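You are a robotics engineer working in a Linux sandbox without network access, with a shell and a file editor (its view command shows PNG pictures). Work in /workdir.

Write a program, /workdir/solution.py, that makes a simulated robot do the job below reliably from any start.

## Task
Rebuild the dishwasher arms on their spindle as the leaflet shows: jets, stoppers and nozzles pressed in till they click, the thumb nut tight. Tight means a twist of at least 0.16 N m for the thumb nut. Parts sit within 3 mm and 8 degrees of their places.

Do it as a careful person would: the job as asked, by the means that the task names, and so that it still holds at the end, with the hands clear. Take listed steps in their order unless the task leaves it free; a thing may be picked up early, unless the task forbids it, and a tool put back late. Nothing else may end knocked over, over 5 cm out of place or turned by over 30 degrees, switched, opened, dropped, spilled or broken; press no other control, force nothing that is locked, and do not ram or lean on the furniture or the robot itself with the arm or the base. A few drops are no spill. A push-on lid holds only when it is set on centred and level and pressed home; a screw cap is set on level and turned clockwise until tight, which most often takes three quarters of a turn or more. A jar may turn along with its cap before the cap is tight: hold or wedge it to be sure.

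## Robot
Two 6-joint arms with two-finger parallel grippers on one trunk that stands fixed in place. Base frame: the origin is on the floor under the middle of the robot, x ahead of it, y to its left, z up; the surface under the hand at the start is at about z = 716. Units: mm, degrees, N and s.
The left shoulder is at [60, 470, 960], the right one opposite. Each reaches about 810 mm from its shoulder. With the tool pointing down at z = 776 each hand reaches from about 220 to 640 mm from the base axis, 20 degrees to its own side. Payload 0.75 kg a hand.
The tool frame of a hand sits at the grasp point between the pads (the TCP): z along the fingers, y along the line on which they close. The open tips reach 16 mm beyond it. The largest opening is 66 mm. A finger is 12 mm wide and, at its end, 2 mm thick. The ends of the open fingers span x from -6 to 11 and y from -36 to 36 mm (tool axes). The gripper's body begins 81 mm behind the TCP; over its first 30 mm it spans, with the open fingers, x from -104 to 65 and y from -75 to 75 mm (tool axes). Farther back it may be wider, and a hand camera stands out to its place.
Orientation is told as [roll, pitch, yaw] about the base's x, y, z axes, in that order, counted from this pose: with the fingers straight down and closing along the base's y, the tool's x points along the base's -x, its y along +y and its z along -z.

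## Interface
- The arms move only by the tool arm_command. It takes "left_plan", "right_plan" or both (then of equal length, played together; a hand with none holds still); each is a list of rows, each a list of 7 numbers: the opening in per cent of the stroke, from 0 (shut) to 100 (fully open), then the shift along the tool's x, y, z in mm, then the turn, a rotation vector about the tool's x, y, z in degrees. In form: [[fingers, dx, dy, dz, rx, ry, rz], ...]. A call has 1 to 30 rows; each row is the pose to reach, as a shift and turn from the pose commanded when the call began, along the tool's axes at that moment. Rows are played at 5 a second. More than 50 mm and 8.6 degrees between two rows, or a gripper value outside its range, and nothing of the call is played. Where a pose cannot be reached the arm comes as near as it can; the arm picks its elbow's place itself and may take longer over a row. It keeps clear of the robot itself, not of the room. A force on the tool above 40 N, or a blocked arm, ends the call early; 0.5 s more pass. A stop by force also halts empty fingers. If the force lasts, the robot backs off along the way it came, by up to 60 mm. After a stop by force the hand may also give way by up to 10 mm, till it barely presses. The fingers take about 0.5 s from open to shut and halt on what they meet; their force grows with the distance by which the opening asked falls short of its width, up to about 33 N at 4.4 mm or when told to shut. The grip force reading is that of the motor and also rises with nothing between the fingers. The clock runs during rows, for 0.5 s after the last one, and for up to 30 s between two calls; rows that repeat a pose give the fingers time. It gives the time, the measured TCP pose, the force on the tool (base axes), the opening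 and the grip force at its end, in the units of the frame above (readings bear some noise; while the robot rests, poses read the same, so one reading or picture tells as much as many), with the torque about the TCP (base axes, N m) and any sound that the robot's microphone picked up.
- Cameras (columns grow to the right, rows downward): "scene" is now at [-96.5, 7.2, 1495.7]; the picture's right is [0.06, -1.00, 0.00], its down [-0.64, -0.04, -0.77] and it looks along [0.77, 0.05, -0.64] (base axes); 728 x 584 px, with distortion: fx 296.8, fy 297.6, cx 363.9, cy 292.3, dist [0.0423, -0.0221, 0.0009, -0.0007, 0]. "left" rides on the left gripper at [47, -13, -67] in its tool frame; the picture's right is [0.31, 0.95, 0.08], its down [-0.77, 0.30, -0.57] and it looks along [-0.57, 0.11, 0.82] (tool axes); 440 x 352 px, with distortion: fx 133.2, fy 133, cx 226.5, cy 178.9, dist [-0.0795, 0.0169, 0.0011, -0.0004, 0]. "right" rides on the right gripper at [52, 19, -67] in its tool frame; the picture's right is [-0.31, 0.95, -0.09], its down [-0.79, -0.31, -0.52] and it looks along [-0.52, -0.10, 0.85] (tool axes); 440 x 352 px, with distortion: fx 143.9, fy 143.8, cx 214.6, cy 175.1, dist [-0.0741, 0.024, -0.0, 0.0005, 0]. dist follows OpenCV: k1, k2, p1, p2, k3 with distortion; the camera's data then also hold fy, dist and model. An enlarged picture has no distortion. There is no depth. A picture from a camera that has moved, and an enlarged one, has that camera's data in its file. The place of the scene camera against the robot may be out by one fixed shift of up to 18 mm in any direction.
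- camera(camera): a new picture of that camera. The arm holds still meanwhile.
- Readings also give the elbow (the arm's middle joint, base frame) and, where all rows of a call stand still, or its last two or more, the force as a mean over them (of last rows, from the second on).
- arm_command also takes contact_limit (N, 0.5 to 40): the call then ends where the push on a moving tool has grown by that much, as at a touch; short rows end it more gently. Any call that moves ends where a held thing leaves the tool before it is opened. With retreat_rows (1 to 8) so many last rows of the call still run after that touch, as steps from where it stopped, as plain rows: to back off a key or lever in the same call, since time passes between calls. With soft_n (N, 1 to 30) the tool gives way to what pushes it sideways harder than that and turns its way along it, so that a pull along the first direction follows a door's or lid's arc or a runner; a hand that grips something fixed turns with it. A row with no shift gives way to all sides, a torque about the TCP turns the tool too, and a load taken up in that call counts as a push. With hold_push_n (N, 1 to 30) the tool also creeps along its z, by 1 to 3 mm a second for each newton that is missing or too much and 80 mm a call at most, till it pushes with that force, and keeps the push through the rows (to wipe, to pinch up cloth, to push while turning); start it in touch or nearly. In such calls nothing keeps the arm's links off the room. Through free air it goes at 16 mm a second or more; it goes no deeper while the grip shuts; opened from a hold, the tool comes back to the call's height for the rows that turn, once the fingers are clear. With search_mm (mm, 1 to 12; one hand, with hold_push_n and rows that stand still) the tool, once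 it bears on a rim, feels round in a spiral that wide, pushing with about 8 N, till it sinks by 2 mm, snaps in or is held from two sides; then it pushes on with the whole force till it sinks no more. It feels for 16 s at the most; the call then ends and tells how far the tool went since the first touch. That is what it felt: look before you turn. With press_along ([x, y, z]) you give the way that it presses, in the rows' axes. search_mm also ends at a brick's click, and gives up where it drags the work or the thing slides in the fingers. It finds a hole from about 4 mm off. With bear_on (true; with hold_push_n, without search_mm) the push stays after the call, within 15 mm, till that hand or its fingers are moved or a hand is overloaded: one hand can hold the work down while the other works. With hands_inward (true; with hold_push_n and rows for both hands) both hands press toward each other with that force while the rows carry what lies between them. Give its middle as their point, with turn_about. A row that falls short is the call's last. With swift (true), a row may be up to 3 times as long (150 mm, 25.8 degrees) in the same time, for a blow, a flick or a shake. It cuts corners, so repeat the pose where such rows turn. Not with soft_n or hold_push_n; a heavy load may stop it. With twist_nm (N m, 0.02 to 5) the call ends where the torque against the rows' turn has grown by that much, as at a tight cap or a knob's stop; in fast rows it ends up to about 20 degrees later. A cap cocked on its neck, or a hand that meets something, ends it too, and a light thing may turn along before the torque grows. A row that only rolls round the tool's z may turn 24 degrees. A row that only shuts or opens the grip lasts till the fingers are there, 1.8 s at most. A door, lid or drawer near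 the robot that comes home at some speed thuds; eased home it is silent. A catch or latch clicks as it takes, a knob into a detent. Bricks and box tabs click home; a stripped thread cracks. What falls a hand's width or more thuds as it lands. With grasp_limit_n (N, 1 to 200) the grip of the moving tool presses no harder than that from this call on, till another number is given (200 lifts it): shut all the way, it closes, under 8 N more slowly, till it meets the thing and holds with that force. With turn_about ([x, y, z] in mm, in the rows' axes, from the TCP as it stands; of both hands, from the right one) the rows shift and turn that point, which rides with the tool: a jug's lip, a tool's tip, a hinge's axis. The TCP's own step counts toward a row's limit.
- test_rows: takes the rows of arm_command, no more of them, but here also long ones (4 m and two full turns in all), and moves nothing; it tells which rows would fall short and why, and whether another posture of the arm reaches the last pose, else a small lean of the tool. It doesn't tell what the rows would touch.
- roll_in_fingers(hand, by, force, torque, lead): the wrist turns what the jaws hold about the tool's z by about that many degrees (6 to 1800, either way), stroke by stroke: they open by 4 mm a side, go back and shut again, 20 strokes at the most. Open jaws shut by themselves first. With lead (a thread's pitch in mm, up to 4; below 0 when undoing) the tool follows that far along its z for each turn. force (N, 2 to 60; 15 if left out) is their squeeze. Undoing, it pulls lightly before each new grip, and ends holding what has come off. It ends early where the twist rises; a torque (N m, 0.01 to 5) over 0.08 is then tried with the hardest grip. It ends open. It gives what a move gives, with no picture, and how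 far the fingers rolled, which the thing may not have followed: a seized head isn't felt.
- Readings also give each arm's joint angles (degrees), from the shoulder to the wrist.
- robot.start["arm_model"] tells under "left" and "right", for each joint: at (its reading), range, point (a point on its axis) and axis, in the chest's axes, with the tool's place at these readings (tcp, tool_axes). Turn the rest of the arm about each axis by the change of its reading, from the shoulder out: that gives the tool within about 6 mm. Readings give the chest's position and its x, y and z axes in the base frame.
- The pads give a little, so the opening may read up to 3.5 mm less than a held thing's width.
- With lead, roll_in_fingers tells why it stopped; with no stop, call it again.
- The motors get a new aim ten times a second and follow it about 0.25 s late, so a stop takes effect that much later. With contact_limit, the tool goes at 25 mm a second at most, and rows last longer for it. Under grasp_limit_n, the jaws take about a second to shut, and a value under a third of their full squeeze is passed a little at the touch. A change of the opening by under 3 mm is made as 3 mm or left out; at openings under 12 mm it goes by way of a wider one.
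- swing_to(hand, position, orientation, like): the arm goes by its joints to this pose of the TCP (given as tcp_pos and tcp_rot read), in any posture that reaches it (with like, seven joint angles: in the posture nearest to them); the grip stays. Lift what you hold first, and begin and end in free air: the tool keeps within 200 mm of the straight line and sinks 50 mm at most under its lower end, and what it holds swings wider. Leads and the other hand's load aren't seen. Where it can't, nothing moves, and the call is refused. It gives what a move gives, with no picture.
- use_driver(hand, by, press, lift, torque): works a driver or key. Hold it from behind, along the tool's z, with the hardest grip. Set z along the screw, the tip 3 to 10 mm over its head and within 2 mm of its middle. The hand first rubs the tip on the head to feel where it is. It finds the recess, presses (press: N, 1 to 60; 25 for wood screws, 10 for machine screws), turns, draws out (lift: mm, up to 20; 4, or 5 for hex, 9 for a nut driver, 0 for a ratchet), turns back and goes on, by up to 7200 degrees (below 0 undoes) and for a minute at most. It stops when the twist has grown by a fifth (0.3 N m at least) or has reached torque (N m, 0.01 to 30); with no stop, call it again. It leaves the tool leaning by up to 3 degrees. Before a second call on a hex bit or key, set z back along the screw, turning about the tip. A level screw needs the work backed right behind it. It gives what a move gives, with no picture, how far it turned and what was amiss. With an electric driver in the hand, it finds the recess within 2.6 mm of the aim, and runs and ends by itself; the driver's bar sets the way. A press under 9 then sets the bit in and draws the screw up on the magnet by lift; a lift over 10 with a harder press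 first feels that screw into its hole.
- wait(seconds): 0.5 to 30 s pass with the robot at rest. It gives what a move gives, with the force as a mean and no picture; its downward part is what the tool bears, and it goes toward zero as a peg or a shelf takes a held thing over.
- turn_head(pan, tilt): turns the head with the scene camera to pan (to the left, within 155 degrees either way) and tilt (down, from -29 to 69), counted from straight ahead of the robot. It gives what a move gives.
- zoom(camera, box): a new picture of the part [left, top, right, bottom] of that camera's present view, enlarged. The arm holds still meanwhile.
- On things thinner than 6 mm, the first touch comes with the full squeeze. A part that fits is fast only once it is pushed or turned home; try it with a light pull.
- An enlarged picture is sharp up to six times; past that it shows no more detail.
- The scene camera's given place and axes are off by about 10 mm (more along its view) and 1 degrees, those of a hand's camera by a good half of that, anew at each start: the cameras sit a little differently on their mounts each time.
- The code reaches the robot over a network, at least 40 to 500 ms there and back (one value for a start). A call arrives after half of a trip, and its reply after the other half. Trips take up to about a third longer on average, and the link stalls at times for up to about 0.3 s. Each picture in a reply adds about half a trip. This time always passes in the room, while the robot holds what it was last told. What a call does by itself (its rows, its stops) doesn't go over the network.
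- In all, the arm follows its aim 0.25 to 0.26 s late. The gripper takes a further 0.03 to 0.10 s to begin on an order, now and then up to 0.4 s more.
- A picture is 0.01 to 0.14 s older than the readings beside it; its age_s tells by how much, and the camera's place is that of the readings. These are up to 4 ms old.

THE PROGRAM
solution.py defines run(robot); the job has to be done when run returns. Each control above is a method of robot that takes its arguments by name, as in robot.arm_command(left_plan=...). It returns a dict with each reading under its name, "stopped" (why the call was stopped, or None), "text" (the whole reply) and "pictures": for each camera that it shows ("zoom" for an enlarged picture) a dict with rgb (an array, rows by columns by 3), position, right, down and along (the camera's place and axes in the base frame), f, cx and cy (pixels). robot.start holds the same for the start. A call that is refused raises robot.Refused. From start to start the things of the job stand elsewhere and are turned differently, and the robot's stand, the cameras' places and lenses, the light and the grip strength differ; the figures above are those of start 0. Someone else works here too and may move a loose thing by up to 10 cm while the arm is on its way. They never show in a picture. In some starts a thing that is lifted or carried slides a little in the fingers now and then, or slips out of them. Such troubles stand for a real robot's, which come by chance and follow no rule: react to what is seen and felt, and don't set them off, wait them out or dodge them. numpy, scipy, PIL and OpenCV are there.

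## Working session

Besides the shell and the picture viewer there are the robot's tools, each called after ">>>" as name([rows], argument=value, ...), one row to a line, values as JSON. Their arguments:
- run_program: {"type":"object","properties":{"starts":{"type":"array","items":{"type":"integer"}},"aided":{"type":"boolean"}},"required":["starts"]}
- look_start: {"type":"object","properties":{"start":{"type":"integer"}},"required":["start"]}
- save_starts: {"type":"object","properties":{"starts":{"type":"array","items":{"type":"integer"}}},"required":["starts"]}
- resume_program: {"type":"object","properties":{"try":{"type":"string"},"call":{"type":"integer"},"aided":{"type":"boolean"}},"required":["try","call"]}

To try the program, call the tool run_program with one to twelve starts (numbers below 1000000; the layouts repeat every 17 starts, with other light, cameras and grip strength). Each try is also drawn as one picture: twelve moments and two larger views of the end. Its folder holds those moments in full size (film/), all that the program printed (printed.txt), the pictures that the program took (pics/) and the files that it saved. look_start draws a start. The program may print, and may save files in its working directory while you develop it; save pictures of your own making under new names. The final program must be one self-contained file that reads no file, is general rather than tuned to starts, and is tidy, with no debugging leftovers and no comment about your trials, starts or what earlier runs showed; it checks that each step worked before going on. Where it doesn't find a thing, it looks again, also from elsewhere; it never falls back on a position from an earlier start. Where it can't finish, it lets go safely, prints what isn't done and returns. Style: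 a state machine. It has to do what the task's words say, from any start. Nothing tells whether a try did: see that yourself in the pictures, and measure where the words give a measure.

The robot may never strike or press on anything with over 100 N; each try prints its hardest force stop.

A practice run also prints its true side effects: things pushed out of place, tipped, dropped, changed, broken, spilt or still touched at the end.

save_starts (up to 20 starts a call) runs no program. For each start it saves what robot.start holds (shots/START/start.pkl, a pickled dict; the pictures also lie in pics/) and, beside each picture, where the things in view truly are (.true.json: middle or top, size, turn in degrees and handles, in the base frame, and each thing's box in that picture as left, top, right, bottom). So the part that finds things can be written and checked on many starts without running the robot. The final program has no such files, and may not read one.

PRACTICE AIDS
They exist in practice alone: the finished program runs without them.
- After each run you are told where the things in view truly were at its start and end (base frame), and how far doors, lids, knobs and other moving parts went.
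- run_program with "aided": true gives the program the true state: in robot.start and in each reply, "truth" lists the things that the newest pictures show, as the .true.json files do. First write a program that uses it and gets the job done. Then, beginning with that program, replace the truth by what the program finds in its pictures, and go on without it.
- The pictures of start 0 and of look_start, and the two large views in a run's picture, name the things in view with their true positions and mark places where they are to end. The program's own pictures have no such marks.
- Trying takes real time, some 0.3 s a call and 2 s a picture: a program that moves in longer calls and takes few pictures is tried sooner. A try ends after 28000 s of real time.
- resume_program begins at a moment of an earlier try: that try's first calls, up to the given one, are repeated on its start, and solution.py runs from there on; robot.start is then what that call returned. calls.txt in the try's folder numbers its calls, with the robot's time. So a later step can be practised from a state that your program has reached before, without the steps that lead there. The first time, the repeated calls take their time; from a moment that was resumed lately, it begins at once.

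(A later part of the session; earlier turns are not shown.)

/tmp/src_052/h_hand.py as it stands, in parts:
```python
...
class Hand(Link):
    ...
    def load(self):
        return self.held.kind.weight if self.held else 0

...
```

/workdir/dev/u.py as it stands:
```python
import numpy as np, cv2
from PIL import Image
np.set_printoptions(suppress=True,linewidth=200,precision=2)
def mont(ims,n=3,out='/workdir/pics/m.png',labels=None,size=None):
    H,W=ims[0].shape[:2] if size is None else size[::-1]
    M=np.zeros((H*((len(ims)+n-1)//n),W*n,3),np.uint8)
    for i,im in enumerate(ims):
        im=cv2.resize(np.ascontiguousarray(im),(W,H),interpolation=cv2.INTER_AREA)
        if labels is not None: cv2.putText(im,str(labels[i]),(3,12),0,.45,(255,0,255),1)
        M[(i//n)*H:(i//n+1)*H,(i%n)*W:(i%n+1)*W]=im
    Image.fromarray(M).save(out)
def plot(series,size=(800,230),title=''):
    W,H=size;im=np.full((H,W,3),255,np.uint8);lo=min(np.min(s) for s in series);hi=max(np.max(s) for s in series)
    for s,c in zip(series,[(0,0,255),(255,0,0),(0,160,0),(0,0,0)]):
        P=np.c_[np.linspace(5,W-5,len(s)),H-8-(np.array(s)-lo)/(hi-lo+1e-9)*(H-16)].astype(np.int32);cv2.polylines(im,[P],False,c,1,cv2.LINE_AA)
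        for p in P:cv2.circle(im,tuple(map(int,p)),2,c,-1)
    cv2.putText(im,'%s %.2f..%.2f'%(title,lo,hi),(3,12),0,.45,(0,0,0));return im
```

>>> run_program(starts=[23,26,30,31,17,35,22,33,20,24], aided=true)

```text
start 23: the program ran to its end; ended at 2017 s after 1939 calls; force stops 0; side effects: none; picture: runs/053_start23/film.png
truly, at the start (base frame, mm): thrust washer middle [578.0, 67.0, 719.0], turned -78.0 degrees; wash arm middle [558.0, -159.0, 729.0], turned -97.0 degrees; spacer bush middle [576.0, 162.0, 724.0], turned -103.0 degrees; rinse arm middle [622.0, -164.0, 726.0], turned -92.0 degrees; wash jet middle [456.0, -482.0, 733.0], turned -44.0 degrees; wash jet middle [441.0, 67.0, 733.0], turned 58.0 degrees; wash jet middle [395.0, -467.0, 733.0], turned -11.0 degrees; wash jet middle [423.0, 107.0, 733.0], turned 128.0 degrees; wash jet middle [506.0, 143.0, 733.0], turned -11.0 degrees; wash jet middle [523.0, 103.0, 733.0], turned 15.0 degrees; clean-out stopper middle [473.0, -421.0, 733.0], turned -99.0 degrees; clean-out stopper middle [495.0, -459.0, 733.0], turned -68.0 degrees; rinse nozzle middle [434.0, -444.0, 733.0], turned 64.0 degrees; rinse nozzle middle [418.0, -505.0, 733.0], turned -24.0 degrees; rinse nozzle middle [482.0, 85.0, 733.0], turned -4.0 degrees; rinse nozzle middle [464.0, 125.0, 733.0], turned 57.0 degrees
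truly, at the end (base frame, mm): thrust washer middle [460.0, -158.0, 754.0], turned -163.0 degrees; wash arm middle [460.0, -158.0, 770.0], turned -92.0 degrees; spacer bush middle [460.0, -159.0, 791.0], turned -149.0 degrees; rinse arm middle [460.0, -158.0, 809.0], turned -92.0 degrees; wash jet middle [457.0, -253.0, 778.0], turned 102.0 degrees; wash jet middle [458.0, -213.0, 778.0], turned 32.0 degrees; wash jet middle [455.0, -293.0, 778.0], turned 51.0 degrees; wash jet middle [464.0, -64.0, 778.0], turned 85.0 degrees; wash jet middle [466.0, -24.0, 778.0], turned -35.0 degrees; wash jet middle [462.0, -103.0, 778.0], turned -27.0 degrees; clean-out stopper middle [454.0, -332.0, 778.0], turned -12.0 degrees; clean-out stopper middle [467.0, 15.0, 778.0], turned 23.0 degrees; rinse nozzle middle [455.0, -298.0, 816.0], turned 92.0 degrees; rinse nozzle middle [457.0, -233.0, 816.0], turned 23.0 degrees; rinse nozzle middle [463.0, -83.0, 816.0], turned -100.0 degrees; rinse nozzle middle [465.0, -18.0, 816.0], turned 51.0 degrees
The spray arms are rebuilt.

start 26: the program ran to its end; ended at 2291 s after 1806 calls; force stops 0; side effects: none; picture: runs/053_start26/film.png
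truly, at the start (base frame, mm): thrust washer middle [572.0, 31.0, 720.0], turned -99.0 degrees; wash arm middle [476.0, -194.0, 730.0], turned -103.0 degrees; spacer bush middle [508.0, -506.0, 725.0], turned -67.0 degrees; rinse arm middle [543.0, -221.0, 727.0], turned -97.0 degrees; wash jet middle [371.0, -504.0, 735.0], turned -48.0 degrees; wash jet middle [311.0, 66.0, 734.0], turned 91.0 degrees; wash jet middle [374.0, 75.0, 734.0], turned 36.0 degrees; wash jet middle [337.0, -533.0, 734.0], turned 29.0 degrees; wash jet middle [410.0, 49.0, 734.0], turned -1.0 degrees; wash jet middle [384.0, 13.0, 734.0], turned -85.0 degrees; clean-out stopper middle [377.0, -441.0, 734.0], turned -55.0 degrees; clean-out stopper middle [405.0, -474.0, 734.0], turned 82.0 degrees; rinse nozzle middle [309.0, -500.0, 734.0], turned -146.0 degrees; rinse nozzle middle [348.0, 40.0, 734.0], turned 58.0 degrees; rinse nozzle middle [343.0, -470.0, 734.0], turned -15.0 degrees; rinse nozzle middle [337.0, 102.0, 734.0], turned 69.0 degrees
truly, at the end (base frame, mm): thrust washer middle [405.0, -186.0, 755.0], turned 144.0 degrees; wash arm middle [405.0, -187.0, 771.0], turned -97.0 degrees; spacer bush middle [405.0, -186.0, 792.0], turned -33.0 degrees; rinse arm middle [405.0, -187.0, 810.0], turned -98.0 degrees; wash jet middle [394.0, -281.0, 779.0], turned 90.0 degrees; wash jet middle [417.0, -92.0, 779.0], turned 80.0 degrees; wash jet middle [422.0, -53.0, 779.0], turned 28.0 degrees; wash jet middle [389.0, -320.0, 779.0], turned 87.0 degrees; wash jet middle [412.0, -132.0, 779.0], turned -42.0 degrees; wash jet middle [399.0, -241.0, 779.0], turned -65.0 degrees; clean-out stopper middle [384.0, -359.0, 779.0], turned 27.0 degrees; clean-out stopper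 middle [427.0, -14.0, 779.0], turned 162.0 degrees; rinse nozzle middle [386.0, -325.0, 817.0], turned -103.0 degrees; rinse nozzle middle [416.0, -112.0, 818.0], turned 46.0 degrees; rinse nozzle middle [395.0, -261.0, 817.0], turned 16.0 degrees; rinse nozzle middle [425.0, -48.0, 817.0], turned 65.0 degrees
The spray arms are rebuilt.

start 30: the program ran to its end; ended at 2015 s after 1844 calls; force stops 0; side effects: none; picture: runs/053_start30/film.png
truly, at the start (base frame, mm): thrust washer middle [635.0, 89.0, 730.0], turned -109.0 degrees; wash arm middle [555.0, -173.0, 740.0], turned -84.0 degrees; spacer bush middle [496.0, -478.0, 735.0], turned -111.0 degrees; rinse arm middle [626.0, -174.0, 737.0], turned -80.0 degrees; wash jet middle [463.0, 78.0, 744.0], turned -47.0 degrees; wash jet middle [367.0, -330.0, 745.0], turned -148.0 degrees; wash jet middle [407.0, 107.0, 744.0], turned 89.0 degrees; wash jet middle [420.0, 65.0, 744.0], turned 163.0 degrees; wash jet middle [311.0, -360.0, 744.0], turned 149.0 degrees; wash jet middle [324.0, -318.0, 744.0], turned 90.0 degrees; clean-out stopper middle [410.0, -343.0, 744.0], turned 57.0 degrees; clean-out stopper middle [398.0, -385.0, 744.0], turned -157.0 degrees; rinse nozzle middle [355.0, -373.0, 744.0], turned -84.0 degrees; rinse nozzle middle [450.0, 120.0, 744.0], turned 122.0 degrees; rinse nozzle middle [364.0, 94.0, 744.0], turned 169.0 degrees; rinse nozzle middle [377.0, 52.0, 744.0], turned -87.0 degrees
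truly, at the end (base frame, mm): thrust washer middle [482.0, -162.0, 765.0], turned -178.0 degrees; wash arm middle [482.0, -162.0, 781.0], turned -94.0 degrees; spacer bush middle [483.0, -162.0, 802.0], turned -79.0 degrees; rinse arm middle [483.0, -162.0, 820.0], turned -94.0 degrees; wash jet middle [489.0, -68.0, 789.0], turned -86.0 degrees; wash jet middle [479.0, -217.0, 789.0], turned -9.0 degrees; wash jet middle [492.0, -28.0, 789.0], turned 42.0 degrees; wash jet middle [486.0, -108.0, 789.0], turned 153.0 degrees; wash jet middle [476.0, -257.0, 789.0], turned -40.0 degrees; wash jet middle [473.0, -297.0, 789.0], turned -159.0 degrees; clean-out stopper middle [470.0, -336.0, 789.0], turned -170.0 degrees; clean-out stopper middle [495.0, 11.0, 789.0], turned -10.0 degrees; rinse nozzle middle [474.0, -301.0, 827.0], turned -85.0 degrees; rinse nozzle middle [491.0, -22.0, 827.0], turned 104.0 degrees; rinse nozzle middle [488.0, -87.0, 828.0], turned 157.0 degrees; rinse nozzle middle [478.0, -236.0, 827.0], turned -119.0 degrees
The spray arms are rebuilt.

start 31: the program ran to its end; ended at 2171 s after 1745 calls; force stops 0; side effects: none; picture: runs/053_start31/film.png
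truly, at the start (base frame, mm): thrust washer middle [536.0, 107.0, 726.0], turned -110.0 degrees; wash arm middle [522.0, -167.0, 736.0], turned -82.0 degrees; spacer bush middle [611.0, 28.0, 731.0], turned -58.0 degrees; rinse arm middle [626.0, -193.0, 733.0], turned -85.0 degrees; wash jet middle [352.0, 55.0, 740.0], turned -125.0 degrees; wash jet middle [384.0, 24.0, 740.0], turned -124.0 degrees; wash jet middle [415.0, 119.0, 740.0], turned 44.0 degrees; wash jet middle [406.0, -454.0, 740.0], turned 102.0 degrees; wash jet middle [411.0, -411.0, 740.0], turned 7.0 degrees; wash jet middle [446.0, 88.0, 740.0], turned 21.0 degrees; clean-out stopper middle [456.0, -416.0, 740.0], turned 27.0 degrees; clean-out stopper middle [451.0, -460.0, 740.0], turned -59.0 degrees; rinse nozzle middle [367.0, -405.0, 740.0], turned -150.0 degrees; rinse nozzle middle [361.0, -449.0, 740.0], turned 0.0 degrees; rinse nozzle middle [384.0, 87.0, 740.0], turned 31.0 degrees; rinse nozzle middle [415.0, 56.0, 740.0], turned 71.0 degrees
truly, at the end (base frame, mm): thrust washer middle [453.0, -164.0, 761.0], turned -177.0 degrees; wash arm middle [453.0, -164.0, 777.0], turned 85.0 degrees; spacer bush middle [453.0, -164.0, 798.0], turned -177.0 degrees; rinse arm middle [453.0, -165.0, 816.0], turned -95.0 degrees; wash jet middle [458.0, -110.0, 785.0], turned -108.0 degrees; wash jet middle [449.0, -219.0, 785.0], turned -111.0 degrees; wash jet middle [466.0, -30.0, 785.0], turned 33.0 degrees; wash jet middle [445.0, -259.0, 785.0], turned -71.0 degrees; wash jet middle [441.0, -299.0, 785.0], turned 109.0 degrees; wash jet middle [462.0, -70.0, 785.0], turned -20.0 degrees; clean-out stopper middle [438.0, -338.0, 785.0], turned 137.0 degrees; clean-out stopper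 middle [469.0, 9.0, 785.0], turned 88.0 degrees; rinse nozzle middle [442.0, -304.0, 823.0], turned -139.0 degrees; rinse nozzle middle [447.0, -239.0, 823.0], turned 33.0 degrees; rinse nozzle middle [465.0, -25.0, 823.0], turned 20.0 degrees; rinse nozzle middle [459.0, -90.0, 823.0], turned 80.0 degrees
The spray arms are rebuilt.

start 17: the program ran to its end; ended at 1833 s after 1210 calls; force stops 0; side effects: none; picture: runs/053_start17/film.png
truly, at the start (base frame, mm): thrust washer middle [644.0, 125.0, 719.0], turned -57.0 degrees; wash arm middle [578.0, -94.0, 729.0], turned -99.0 degrees; spacer bush middle [511.0, 130.0, 724.0], turned -75.0 degrees; rinse arm middle [655.0, -119.0, 726.0], turned -96.0 degrees; wash jet middle [450.0, -436.0, 733.0], turned -52.0 degrees; wash jet middle [468.0, -397.0, 733.0], turned 75.0 degrees; wash jet middle [409.0, -417.0, 733.0], turned 62.0 degrees; wash jet middle [432.0, 196.0, 733.0], turned -122.0 degrees; wash jet middle [459.0, 140.0, 733.0], turned -38.0 degrees; wash jet middle [474.0, 181.0, 733.0], turned -157.0 degrees; clean-out stopper middle [374.0, 170.0, 733.0], turned 126.0 degrees; clean-out stopper middle [389.0, 211.0, 733.0], turned -65.0 degrees; rinse nozzle middle [368.0, -398.0, 733.0], turned 20.0 degrees; rinse nozzle middle [387.0, -358.0, 733.0], turned -50.0 degrees; rinse nozzle middle [417.0, 155.0, 733.0], turned -90.0 degrees; rinse nozzle middle [427.0, -378.0, 733.0], turned -61.0 degrees
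truly, at the end (base frame, mm): thrust washer middle [497.0, -120.0, 754.0], turned -157.0 degrees; wash arm middle [496.0, -121.0, 770.0], turned -87.0 degrees; spacer bush middle [497.0, -120.0, 791.0], turned -145.0 degrees; rinse arm middle [655.0, -119.0, 726.0], turned -96.0 degrees; wash jet middle [504.0, -255.0, 778.0], turned -32.0 degrees; wash jet middle [500.0, -176.0, 778.0], turned 123.0 degrees; wash jet middle [502.0, -215.0, 778.0], turned 98.0 degrees; wash jet middle [488.0, 14.0, 778.0], turned -164.0 degrees; wash jet middle [493.0, -66.0, 778.0], turned -74.0 degrees; wash jet middle [491.0, -26.0, 778.0], turned 179.0 degrees; clean-out stopper middle [507.0, -294.0, 778.0], turned 100.0 degrees; clean-out stopper middle [486.0, 53.0, 778.0], turned -95.0 degrees; rinse nozzle middle [357.0, -395.0, 733.0], turned 18.0 degrees; rinse nozzle middle [377.0, -357.0, 733.0], turned -53.0 degrees; rinse nozzle middle [336.0, 338.0, 727.0], turned -79.0 degrees; rinse nozzle middle [417.0, -377.0, 733.0], turned -63.0 degrees
Not done: 1 x rinse arm not fitted, 4 x nozzle not fitted, 1 x thumb nut not fitted. Last trouble: there is no way to grip the rinse arm.

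start 35: the program ran to its end; ended at 2233 s after 2164 calls; force stops 1, the hardest at 45 N; side effects: none; picture: runs/053_start35/film.png
truly, at the start (base frame, mm): thrust washer middle [511.0, 231.0, 723.0], turned -70.0 degrees; wash arm middle [538.0, -88.0, 733.0], turned -73.0 degrees; spacer bush middle [569.0, 195.0, 728.0], turned -101.0 degrees; rinse arm middle [612.0, -88.0, 730.0], turned -84.0 degrees; wash jet middle [317.0, 130.0, 737.0], turned -48.0 degrees; wash jet middle [336.0, -385.0, 737.0], turned 130.0 degrees; wash jet middle [346.0, 164.0, 737.0], turned -126.0 degrees; wash jet middle [352.0, -426.0, 737.0], turned -171.0 degrees; wash jet middle [375.0, 198.0, 737.0], turned 43.0 degrees; wash jet middle [409.0, 170.0, 737.0], turned -74.0 degrees; clean-out stopper middle [419.0, -352.0, 737.0], turned -22.0 degrees; clean-out stopper middle [435.0, -392.0, 737.0], turned 76.0 degrees; rinse nozzle middle [351.0, 101.0, 737.0], turned 58.0 degrees; rinse nozzle middle [380.0, 136.0, 737.0], turned 24.0 degrees; rinse nozzle middle [377.0, -368.0, 737.0], turned -78.0 degrees; rinse nozzle middle [394.0, -409.0, 737.0], turned -51.0 degrees
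truly, at the end (base frame, mm): thrust washer middle [468.0, -95.0, 758.0], turned -125.0 degrees; wash arm middle [468.0, -95.0, 774.0], turned -87.0 degrees; spacer bush middle [468.0, -95.0, 795.0], turned -178.0 degrees; rinse arm middle [467.0, -95.0, 813.0], turned -86.0 degrees; wash jet middle [471.0, -150.0, 782.0], turned -65.0 degrees; wash jet middle [476.0, -230.0, 782.0], turned -153.0 degrees; wash jet middle [465.0, -40.0, 782.0], turned -172.0 degrees; wash jet middle [474.0, -190.0, 782.0], turned -72.0 degrees; wash jet middle [461.0, 40.0, 782.0], turned 36.0 degrees; wash jet middle [463.0, 0.0, 782.0], turned -82.0 degrees; clean-out stopper middle [478.0, -269.0, 782.0], turned 80.0 degrees; clean-out stopper middle [458.0, 78.0, 782.0], turned 170.0 degrees; rinse nozzle middle [463.0, -20.0, 820.0], turned 38.0 degrees; rinse nozzle middle [459.0, 45.0, 820.0], turned 27.0 degrees; rinse nozzle middle [476.0, -235.0, 820.0], turned -69.0 degrees; rinse nozzle middle [472.0, -170.0, 820.0], turned -4.0 degrees
The spray arms are rebuilt.

start 22: the program ran to its end; ended at 2116 s after 1934 calls; force stops 0; side effects: none; picture: runs/053_start22/film.png
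truly, at the start (base frame, mm): thrust washer middle [601.0, 76.0, 725.0], turned -73.0 degrees; wash arm middle [614.0, -158.0, 735.0], turned -86.0 degrees; spacer bush middle [580.0, -470.0, 730.0], turned -95.0 degrees; rinse arm middle [550.0, -150.0, 732.0], turned -83.0 degrees; wash jet middle [294.0, -455.0, 739.0], turned 38.0 degrees; wash jet middle [382.0, -438.0, 739.0], turned -3.0 degrees; wash jet middle [338.0, -447.0, 739.0], turned -111.0 degrees; wash jet middle [391.0, -481.0, 739.0], turned 2.0 degrees; wash jet middle [348.0, 38.0, 740.0], turned 108.0 degrees; wash jet middle [370.0, 76.0, 739.0], turned 134.0 degrees; clean-out stopper middle [448.0, 30.0, 739.0], turned -2.0 degrees; clean-out stopper middle [425.0, -7.0, 739.0], turned 12.0 degrees; rinse nozzle middle [346.0, -490.0, 739.0], turned 42.0 degrees; rinse nozzle middle [386.0, 16.0, 739.0], turned 109.0 degrees; rinse nozzle middle [409.0, 53.0, 739.0], turned -161.0 degrees; rinse nozzle middle [302.0, -499.0, 739.0], turned -103.0 degrees
truly, at the end (base frame, mm): thrust washer middle [465.0, -156.0, 760.0], turned -146.0 degrees; wash arm middle [466.0, -156.0, 776.0], turned -92.0 degrees; spacer bush middle [466.0, -156.0, 797.0], turned -63.0 degrees; rinse arm middle [466.0, -156.0, 815.0], turned -93.0 degrees; wash jet middle [462.0, -251.0, 784.0], turned 84.0 degrees; wash jet middle [468.0, -101.0, 784.0], turned 43.0 degrees; wash jet middle [463.0, -211.0, 784.0], turned -53.0 degrees; wash jet middle [460.0, -291.0, 784.0], turned 28.0 degrees; wash jet middle [472.0, -21.0, 784.0], turned -85.0 degrees; wash jet middle [470.0, -61.0, 784.0], turned -56.0 degrees; clean-out stopper middle [458.0, -330.0, 784.0], turned 157.0 degrees; clean-out stopper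 middle [473.0, 18.0, 784.0], turned -179.0 degrees; rinse nozzle middle [462.0, -231.0, 822.0], turned 76.0 degrees; rinse nozzle middle [472.0, -16.0, 822.0], turned 64.0 degrees; rinse nozzle middle [469.0, -81.0, 822.0], turned 118.0 degrees; rinse nozzle middle [459.0, -296.0, 822.0], turned -77.0 degrees
The spray arms are rebuilt.

start 33: the program ran to its end; ended at 1984 s after 1937 calls; force stops 0; side effects: none; picture: runs/053_start33/film.png
truly, at the start (base frame, mm): thrust washer middle [630.0, 163.0, 729.0], turned -107.0 degrees; wash arm middle [556.0, -108.0, 739.0], turned -87.0 degrees; spacer bush middle [522.0, 267.0, 734.0], turned -75.0 degrees; rinse arm middle [607.0, -57.0, 736.0], turned -89.0 degrees; wash jet middle [360.0, 196.0, 743.0], turned 104.0 degrees; wash jet middle [390.0, -333.0, 743.0], turned 129.0 degrees; wash jet middle [364.0, -390.0, 743.0], turned 3.0 degrees; wash jet middle [343.0, 156.0, 743.0], turned -109.0 degrees; wash jet middle [443.0, 162.0, 743.0], turned 9.0 degrees; wash jet middle [406.0, -374.0, 743.0], turned 95.0 degrees; clean-out stopper middle [432.0, -317.0, 743.0], turned -134.0 degrees; clean-out stopper middle [448.0, -358.0, 743.0], turned -44.0 degrees; rinse nozzle middle [348.0, -349.0, 743.0], turned 106.0 degrees; rinse nozzle middle [402.0, 179.0, 743.0], turned -152.0 degrees; rinse nozzle middle [385.0, 138.0, 743.0], turned -132.0 degrees; rinse nozzle middle [426.0, 121.0, 743.0], turned -32.0 degrees
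truly, at the end (base frame, mm): thrust washer middle [476.0, -103.0, 764.0], turned 95.0 degrees; wash arm middle [476.0, -103.0, 780.0], turned -85.0 degrees; spacer bush middle [476.0, -103.0, 801.0], turned -142.0 degrees; rinse arm middle [476.0, -103.0, 819.0], turned -85.0 degrees; wash jet middle [465.0, 31.0, 788.0], turned 101.0 degrees; wash jet middle [484.0, -198.0, 788.0], turned -141.0 degrees; wash jet middle [487.0, -238.0, 788.0], turned 91.0 degrees; wash jet middle [471.0, -48.0, 788.0], turned -150.0 degrees; wash jet middle [468.0, -8.0, 788.0], turned -4.0 degrees; wash jet middle [480.0, -158.0, 788.0], turned -80.0 degrees; clean-out stopper middle [490.0, -276.0, 788.0], turned -31.0 degrees; clean-out stopper middle [461.0, 70.0, 788.0], turned 58.0 degrees; rinse nozzle middle [487.0, -243.0, 826.0], turned 109.0 degrees; rinse nozzle middle [464.0, 37.0, 827.0], turned -152.0 degrees; rinse nozzle middle [470.0, -28.0, 826.0], turned 179.0 degrees; rinse nozzle middle [482.0, -178.0, 826.0], turned -76.0 degrees
The spray arms are rebuilt.

start 20: the program ran to its end; ended at 2079 s after 1832 calls; force stops 0; side effects: none; picture: runs/053_start20/film.png
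truly, at the start (base frame, mm): thrust washer middle [454.0, 146.0, 721.0], turned -95.0 degrees; wash arm middle [485.0, -97.0, 731.0], turned -98.0 degrees; spacer bush middle [498.0, 132.0, 726.0], turned -100.0 degrees; rinse arm middle [564.0, -71.0, 728.0], turned -87.0 degrees; wash jet middle [391.0, -395.0, 736.0], turned 18.0 degrees; wash jet middle [329.0, -386.0, 735.0], turned -37.0 degrees; wash jet middle [365.0, -360.0, 735.0], turned 51.0 degrees; wash jet middle [253.0, 200.0, 735.0], turned -162.0 degrees; wash jet middle [343.0, 201.0, 735.0], turned -170.0 degrees; wash jet middle [344.0, 157.0, 735.0], turned 165.0 degrees; clean-out stopper middle [401.0, -333.0, 735.0], turned -142.0 degrees; clean-out stopper middle [427.0, -368.0, 735.0], turned -79.0 degrees; rinse nozzle middle [299.0, 157.0, 735.0], turned -39.0 degrees; rinse nozzle middle [298.0, 201.0, 735.0], turned -145.0 degrees; rinse nozzle middle [355.0, -422.0, 735.0], turned -76.0 degrees; rinse nozzle middle [254.0, 156.0, 735.0], turned 106.0 degrees
truly, at the end (base frame, mm): thrust washer middle [408.0, -97.0, 756.0], turned -138.0 degrees; wash arm middle [408.0, -97.0, 772.0], turned 92.0 degrees; spacer bush middle [408.0, -97.0, 793.0], turned -148.0 degrees; rinse arm middle [408.0, -97.0, 811.0], turned -88.0 degrees; wash jet middle [410.0, -152.0, 780.0], turned -167.0 degrees; wash jet middle [413.0, -232.0, 780.0], turned 7.0 degrees; wash jet middle [411.0, -192.0, 780.0], turned 158.0 degrees; wash jet middle [403.0, 37.0, 780.0], turned -101.0 degrees; wash jet middle [405.0, -3.0, 780.0], turned -179.0 degrees; wash jet middle [406.0, -43.0, 780.0], turned 173.0 degrees; clean-out stopper middle [414.0, -271.0, 780.0], turned -68.0 degrees; clean-out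 stopper middle [402.0, 76.0, 780.0], turned 11.0 degrees; rinse nozzle middle [410.0, -172.0, 819.0], turned -66.0 degrees; rinse nozzle middle [403.0, 43.0, 818.0], turned -146.0 degrees; rinse nozzle middle [412.0, -237.0, 819.0], turned -47.0 degrees; rinse nozzle middle [405.0, -22.0, 818.0], turned -163.0 degrees
The spray arms are rebuilt.

start 24: the program ran to its end; ended at 3399 s after 2360 calls; force stops 0; side effects: tap cap was pushed out of place; picture: runs/053_start24/film.png
truly, at the start (base frame, mm): thrust washer middle [584.0, 70.0, 722.0], turned -121.0 degrees; wash arm middle [558.0, -155.0, 732.0], turned -99.0 degrees; spacer bush middle [546.0, -498.0, 727.0], turned -104.0 degrees; rinse arm middle [616.0, -195.0, 729.0], turned -101.0 degrees; wash jet middle [476.0, -460.0, 736.0], turned 2.0 degrees; wash jet middle [508.0, -429.0, 736.0], turned -130.0 degrees; wash jet middle [384.0, 132.0, 736.0], turned -61.0 degrees; wash jet middle [476.0, -397.0, 736.0], turned -72.0 degrees; wash jet middle [413.0, -396.0, 736.0], turned -67.0 degrees; wash jet middle [418.0, 79.0, 736.0], turned -62.0 degrees; clean-out stopper middle [330.0, 100.0, 736.0], turned -150.0 degrees; clean-out stopper middle [341.0, 143.0, 736.0], turned -82.0 degrees; rinse nozzle middle [444.0, -365.0, 736.0], turned 8.0 degrees; rinse nozzle middle [428.0, 122.0, 736.0], turned 123.0 degrees; rinse nozzle middle [374.0, 89.0, 736.0], turned 118.0 degrees; rinse nozzle middle [445.0, -428.0, 736.0], turned 102.0 degrees
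truly, at the end (base frame, mm): thrust washer middle [467.0, -169.0, 757.0], turned 156.0 degrees; wash arm middle [468.0, -169.0, 773.0], turned -94.0 degrees; spacer bush middle [467.0, -169.0, 794.0], turned -55.0 degrees; rinse arm middle [467.0, -169.0, 812.0], turned -94.0 degrees; wash jet middle [459.0, -303.0, 781.0], turned 23.0 degrees; wash jet middle [461.0, -263.0, 781.0], turned -88.0 degrees; wash jet middle [477.0, -34.0, 781.0], turned -115.0 degrees; wash jet middle [464.0, -223.0, 781.0], turned 10.0 degrees; wash jet middle [471.0, -114.0, 781.0], turned -48.0 degrees; wash jet middle [474.0, -74.0, 781.0], turned -85.0 degrees; clean-out stopper middle [456.0, -342.0, 781.0], turned 161.0 degrees; clean-out stopper middle [479.0, 5.0, 781.0], turned -140.0 degrees; rinse nozzle middle [461.0, -243.0, 819.0], turned -33.0 degrees; rinse nozzle middle [473.0, -94.0, 819.0], turned 64.0 degrees; rinse nozzle middle [478.0, -29.0, 819.0], turned 59.0 degrees; rinse nozzle middle [457.0, -308.0, 819.0], turned 123.0 degrees
Not done: 1 x thumb nut not fitted. Last trouble: the thumb nut is not where it should be.
```

```bash
cd /workdir; P='TROUBLE\|REFUSED\|fallen\|inspected\|rack back\|STATE poke\|seam\|PLAN rinse' W=60 L=800 dev/ov $(cd runs; ls -d 053*); for d in runs/053*; do grep "RES twirl" $d/log.txt | tail -1 | cut -c1-70; done
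```

```text
053_start17: 11 seam [582 309.] 0.48|12 seam [526 -347.] 0.11|903 rack back [-105.5 -153.5 0 0 -0 -24.3]|934 rack back [2.8 -3.9 -0 0 0 -0.2]|1035 PLAN rinse arm (0 0 83) inf None|1035 Tre is no way to grip the rinse arm|1045 PLAN rinse arm (0 0 83) inf None|1045 Tre is no way to grip the rinse arm|1053 PLAN rinse arm (0 0 83) inf None|1053 Tre is no way to grip the rinse arm|1089 PLAN rinse arm (0 0 83) inf None|1089 Tre is no way to grip the rinse arm|1097 PLAN rinse arm (0 0 83) inf None|1097 Tre is no way to grip the rinse arm|1105 PLAN rinse arm (0 0 83) inf None|1105 Tre is no way to grip the rinse arm|1141 PLAN rinse arm (0 0 83) inf None|1141 Tre is no way to grip the rinse arm|1149 PLAN rinse arm (0 0 83) inf None|1149 Tre is no way to grip the rinse arm|1157 PLAN rinse arm (0 0 83) inf None|1

053_start20: 11 seam [522 326.] 0.41|12 seam [512 -422.] 0.18|12 fallen nozzle [874.57 -318.4 7.5 ] [-0.28 -0.96 0.02]|39 TROUBLE a place is out of reach|985 rack back [-5.1 -0.3 -0 0 0 0.1]|1031 T spacer bush lost|1101 PLAN rinse arm (0 0 83) 18.2 ('right' 35)|

053_start22: 11 seam [458 129.] 0.15|12 seam [598 236.] 0.48|970 rack back [-30.3 -30.3 0 -0 0 25.3]|999 rack back [-0.4 -0.7 0 0 0 0.9]|1074 PLAN rinse arm (0 0 83) 12.8 ('right' 25)|1127 T rinse arm is stuck on the spindle|1167 T rinse arm is stuck on the spindle|1199 T rinse arm is stuck on the spindle|1202 TROUBLE a place is out of reach|1202 T rinse arm sits askew in the fingers|

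053_start23: 11 seam [575 209.] 0.48|12 seam [591 -404.] 0.14|1088 rack back [-4.1 1.5 -0 0 -0 1 ]|1188 PLAN rinse arm (0 0 83) 18.1 ('right' 35)|

053_start24: 11 seam [584 118.] 0.08|12 seam [609 214.] 0.48|576 T right  held thing left the tool|1015 rack back [0.2 -2.9 0 0 -0 -0 ]|1075 PLAN rinse arm (0 0 83) 10 ('right' 20)|1190 Tre is no way to grip the nozzle|1500 T rinse arm lost|1576 T thumb nut lost|1882 T thumb nut lost|1955 T thumb nut lost|1974 T thumb nut lost|1993 T thumb nut lost|2041 T thumb nut lost|2099 T thumb nut lost|2196 T thumb nut lost|2207 fallen thumb nut [466.07 -201.78 115.51] [-0.85 0.52 0.|2240 inspected ('thumb nut' array([452.72 -193.4  115.58]) a|2292 T rinse arm lost|2340 T rinse arm lost|2357 T thumb nut lost|

053_start26: 11 seam [562 131.] 0.13|12 seam [562 197.] 0.46|1048 rack back [-2.9 0.5 -0 0 0 0.5]|1122 PLAN rinse arm (0 0 83) 0.9 ('right' 5)|

053_start30: 11 seam [537 208.] 0.54|12 seam [568 119.] 0.06|1045 rack back [2.4 1.9 0 -0 -0 0.4]|1096 PLAN rinse arm (0 0 83) 30.8 ('right' 30)|1196 T nozzle does not enter its hole|1199 TROUBLE a place is out of reach|

053_start31: 11 seam [621 259.] 0.42|12 seam [618 -411.] 0.12|221 T wash arm is stuck on the spindle|1036 rack back [-2 2.6 0 0 0 -0.3]|1137 PLAN rinse arm (0 0 83) 23.6 ('right' 25)|

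053_start33: 11 seam [595 -368.] 0.11|12 seam [544 351.] 0.44|87 T thrust washer lost|999 STATE poke 1035.2 real 1250|1058 rack back [1.7 3.9 0 0 0 0 ]|1157 PLAN rinse arm (0 0 83) 37.8 ('right' 40)|

053_start35: 11 seam [536 297.] 0.53|12 seam [621 -310.] 0.12|163 T right  force on the tool passed its limit at 45 N |1032 T right  held thing left the tool|1075 rack back [-2.4 0.6 -0 0 -0 0.7]|1193 PLAN rinse arm (0 0 83) inf None|1193 Tre is no way to grip the rinse arm|1203 PLAN rinse arm (0 0 83) inf None|1203 Tre is no way to grip the rinse arm|1211 PLAN rinse arm (0 0 83) inf None|1211 Tre is no way to grip the rinse arm|1248 PLAN rinse arm (0 0 83) 38 ('right' 40)|1309 T rinse arm is stuck on the spindle|1346 T rinse arm is stuck on the spindle|1390 T rinse arm is stuck on the spindle|1413 PLAN rinse arm (0 0 83) inf None|1413 Tre is no way to grip the rinse arm|1425 PLAN rinse arm (0 0 83) inf None|1425 Tre is no way to grip the rinse arm|1433 PLAN rinse arm (0 0 83) inf None|1433 Tre is no w

[1825] RES twirl 0.36 0.07 [ 0.27 -0.02  0.31  0.31  0.57] 43 snap
[1927] RES twirl 0.34 0.07 [0.03 0.13 0.33 0.31 0.49] 89 snap
[1932] RES twirl 0.26 0.07 [0.13 0.28 0.27 0.32 0.34] 73 snap
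[2184] RES twirl 0.17 0.1 [0.17 0.28 0.27 0.26 0.18] 134 snap
[1799] RES twirl 0.27 0.07 [0.04 0.03 0.29 0.33 0.35] 70 snap
[1837] RES twirl 0.3 0.08 [0.06 0.11 0.09 0.34 0.42] 64 snap
[1738] RES twirl 0.36 0.08 [0.1  0.29 0.32 0.32 0.56] 73 snap
[1929] RES twirl 0.37 0.06 [0.04 0.06 0.09 0.37 0.5 ] 63 snap
[2156] RES twirl 0.31 0.06 [0.06 0.02 0.13 0.36 0.38] 64 snap
```

View /workdir/runs/053_start24/film.png

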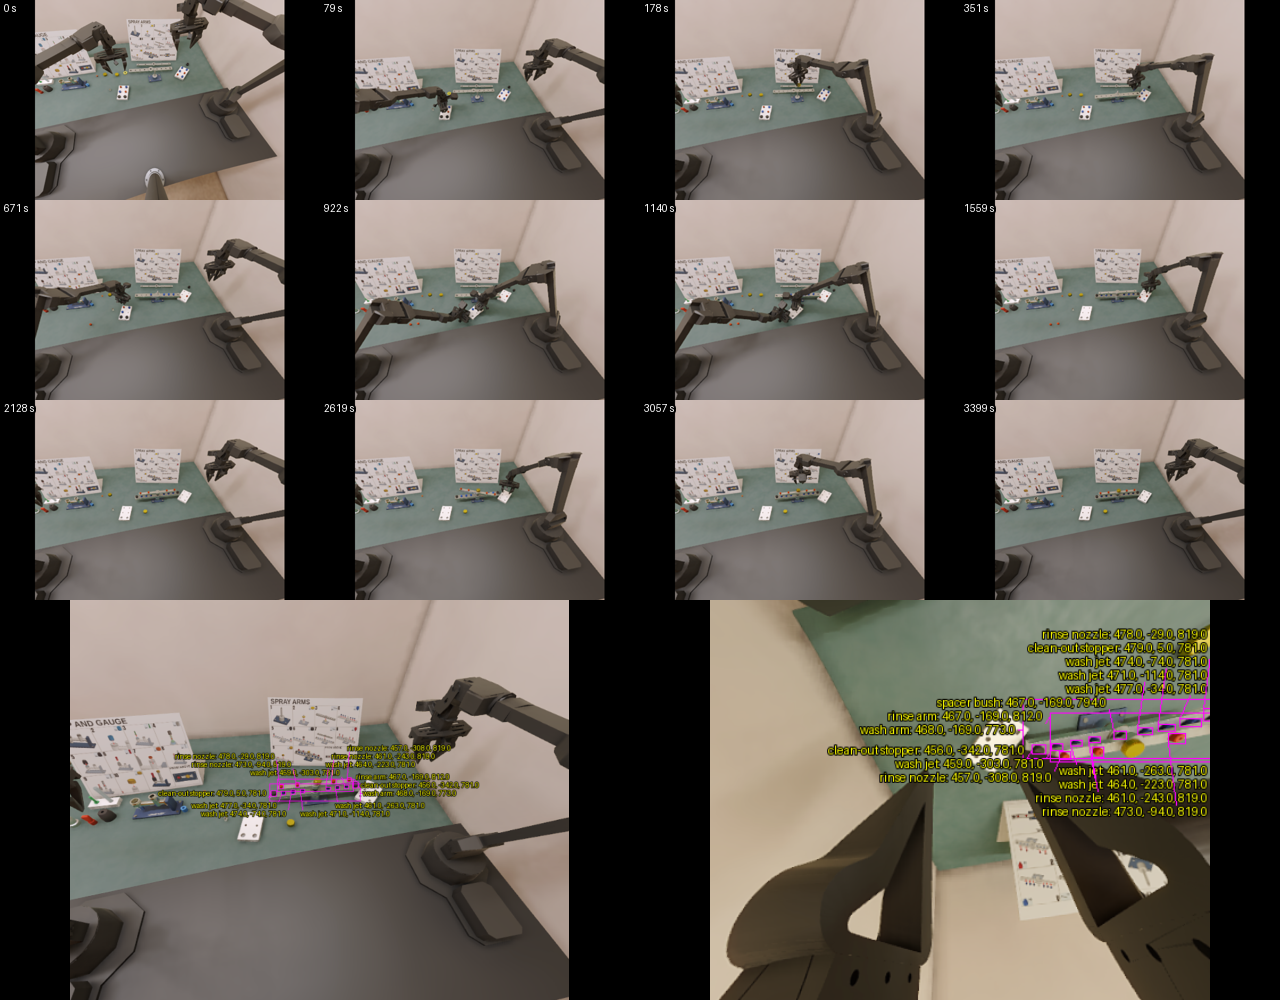

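```bash
cd /workdir/dev && W=110 ./lg 053_start22 1090 1128 'see\|] *arm_ [rl] [0-9]' | cut -c1-75 | paste - - ; python3 - <<'E'
import pickle,numpy as np
st,rec=pickle.load(open('/workdir/runs/053_start22/rec.pkl','rb'))
for n in list(range(1094,1128,3))+list(range(1150,1168,3))+list(range(1190,1225,3)):
    name,kw,r=rec[n-1]
    print(n,r.get('right_wrist_force'),[(t['centre'],t['tilt'],t['yaw']) for t in r.get('truth',[]) if t['name']=='rinse arm'])
E
```

```text
[1090] final [-1.7 0.3 -0.6]	[1093] held [-1.25 0.13 17.26] [0.42 -0.01 -0.91]
[1094] STATE thread 1212.1 real 1332	[1097] swin r {'position': [483.12 -169.28 903.89] 'orientation': [-0.35 23
[1099] stage 42 [1.2 -2.8 -4.]	[1101] stage 28 [-1.8 1. -5.8]
[1103] stage 17 [-0.5 -0. -5.5]	[1105] stage 9 [-0.6 -0.3 -4.6]
[1107] stage 3 [-1.1 0.8 -2.7]	[1107] held [-2.3 -1.5 18.57] [0.4 0.08 -0.91]
[1109] centre 3.0 [-1.6 0. -1.1]	[1124] RES rubbed 630 [-1.64 -1.4 -2.17]
[1125] sink 17 [-1.2 -1.2 19.9] -1.2 [-1.3 0.7 -0.1]	[1126] sink 14 [1.1 1.1 20.7] 2.6 [-0.7 -0.2 0.3]
[1127] sink 11 [1.2 1.2 20.3] 8.1 [-0.4 -0. 0.]	[1127] TROUBLE the rinse arm is stuck on the spindle
[1127] STATE recover 1241.5 real 1360	[1128] wait r {'seconds': 1.0} -> [465.9 -160.1 841.0] F [5 2 11] w 35.5 
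[1128] STATE back_off 1243.2 real 1361	
1094 [26.1, 11.8, -10.7] [([551.0, -149.0, 762.0], 1, -82.0)]
1097 [11.0, 4.9, 2.4] [([482.0, -165.0, 887.0], 1, -92.0)]
1100 [9.8, 4.9, 1.5] [([473.0, -156.0, 866.0], 2, -92.0)]
1103 None [([470.0, -156.0, 856.0], 3, -92.0)]
1106 [11.1, 6.5, -2.2] [([466.0, -155.0, 844.0], 4, -92.0)]
1109 None [([465.0, -155.0, 840.0], 5, -93.0)]
1112 [8.3, 5.7, 1.2] [([467.0, -154.0, 838.0], 6, -93.0)]
1115 [-2.5, -0.9, -1.5] [([466.0, -155.0, 837.0], 6, -93.0)]
1118 [-4.0, -1.4, -1.2] [([466.0, -155.0, 837.0], 6, -93.0)]
1121 [2.4, 0.7, 0.5] [([466.0, -155.0, 837.0], 6, -92.0)]
1124 [-6.9, -3.6, -0.9] [([465.0, -156.0, 837.0], 5, -92.0)]
1127 [2.9, -0.6, 11.1] [([467.0, -154.0, 837.0], 6, -92.0)]
1150 None [([466.0, -154.0, 844.0], 6, -92.0)]
1153 [3.3, 2.6, 4.5] [([467.0, -155.0, 844.0], 6, -92.0)]
1156 None [([467.0, -155.0, 842.0], 6, -93.0)]
1159 [5.0, 2.4, 5.4] [([467.0, -154.0, 841.0], 6, -93.0)]
1162 None [([466.0, -155.0, 840.0], 6, -92.0)]
1165 [4.0, 1.6, 12.8] [([467.0, -154.0, 837.0], 6, -92.0)]
1190 None [([467.0, -155.0, 842.0], 4, -92.0)]
1193 [2.5, 0.6, 4.3] [([466.0, -155.0, 840.0], 4, -92.0)]
1196 [-1.2, -1.8, 10.3] [([466.0, -155.0, 835.0], 4, -92.0)]
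1199 [-3.0, -3.8, 18.2] [([466.0, -153.0, 834.0], 14, -94.0)]
1202 None [([464.0, -154.0, 868.0], 13, -93.0)]
1205 [-7.5, -4.7, 2.1] [([461.0, -156.0, 861.0], 14, -93.0)]
1208 [3.7, 1.2, 4.0] [([466.0, -154.0, 849.0], 13, -94.0)]
1211 [1.9, -1.9, 12.5] [([466.0, -155.0, 827.0], 9, -93.0)]
1214 [-3.7, -3.3, 15.3] [([466.0, -156.0, 815.0], 1, -90.0)]
1217 [1.0, 0.0, 0.6] [([465.0, -156.0, 815.0], 0, -90.0)]
1220 [5.1, 1.6, 4.7] [([465.0, -156.0, 815.0], 0, -90.0)]
1223 None [([465.0, -156.0, 815.0], 0, -90.0)]
```

```bash
cd /workdir/dev && W=110 ./lg 053_start22 1093 1109 | grep see; python3 rp.py 053_start22 1099 1107
```

```text
[1093] see spin:73 rins:74 cam [-0.1 0.2 0.1 -0.1 0.1 -0.1]
[1099] see spin:78 wash:100 rins:96 rack:100 cam [0.9 0.3 -0.5 -0.1 -0. -0.1]
[1101] see spin:76 wash:92 rins:100 rack:100 cam [-0.3 0.1 -0.2 0.1 -0.1 -0.1]
[1103] see spin:85 wash:98 rins:100 rack:100 cam [0.1 -0.1 -0.2 0.1 0. 0.]
[1105] see spin:91 wash:100 rins:100 rack:100 cam [0.4 -0.2 0.5 0.1 -0. 0.]
[1107] see spin:91 wash:100 rins:101 cam [0. -0.1 0.1 -0. 0.1 0.]
[1109] see spin:92 wash:99 rins:101 cam [0.1 -0.1 0.1 0. 0. -0.]
```

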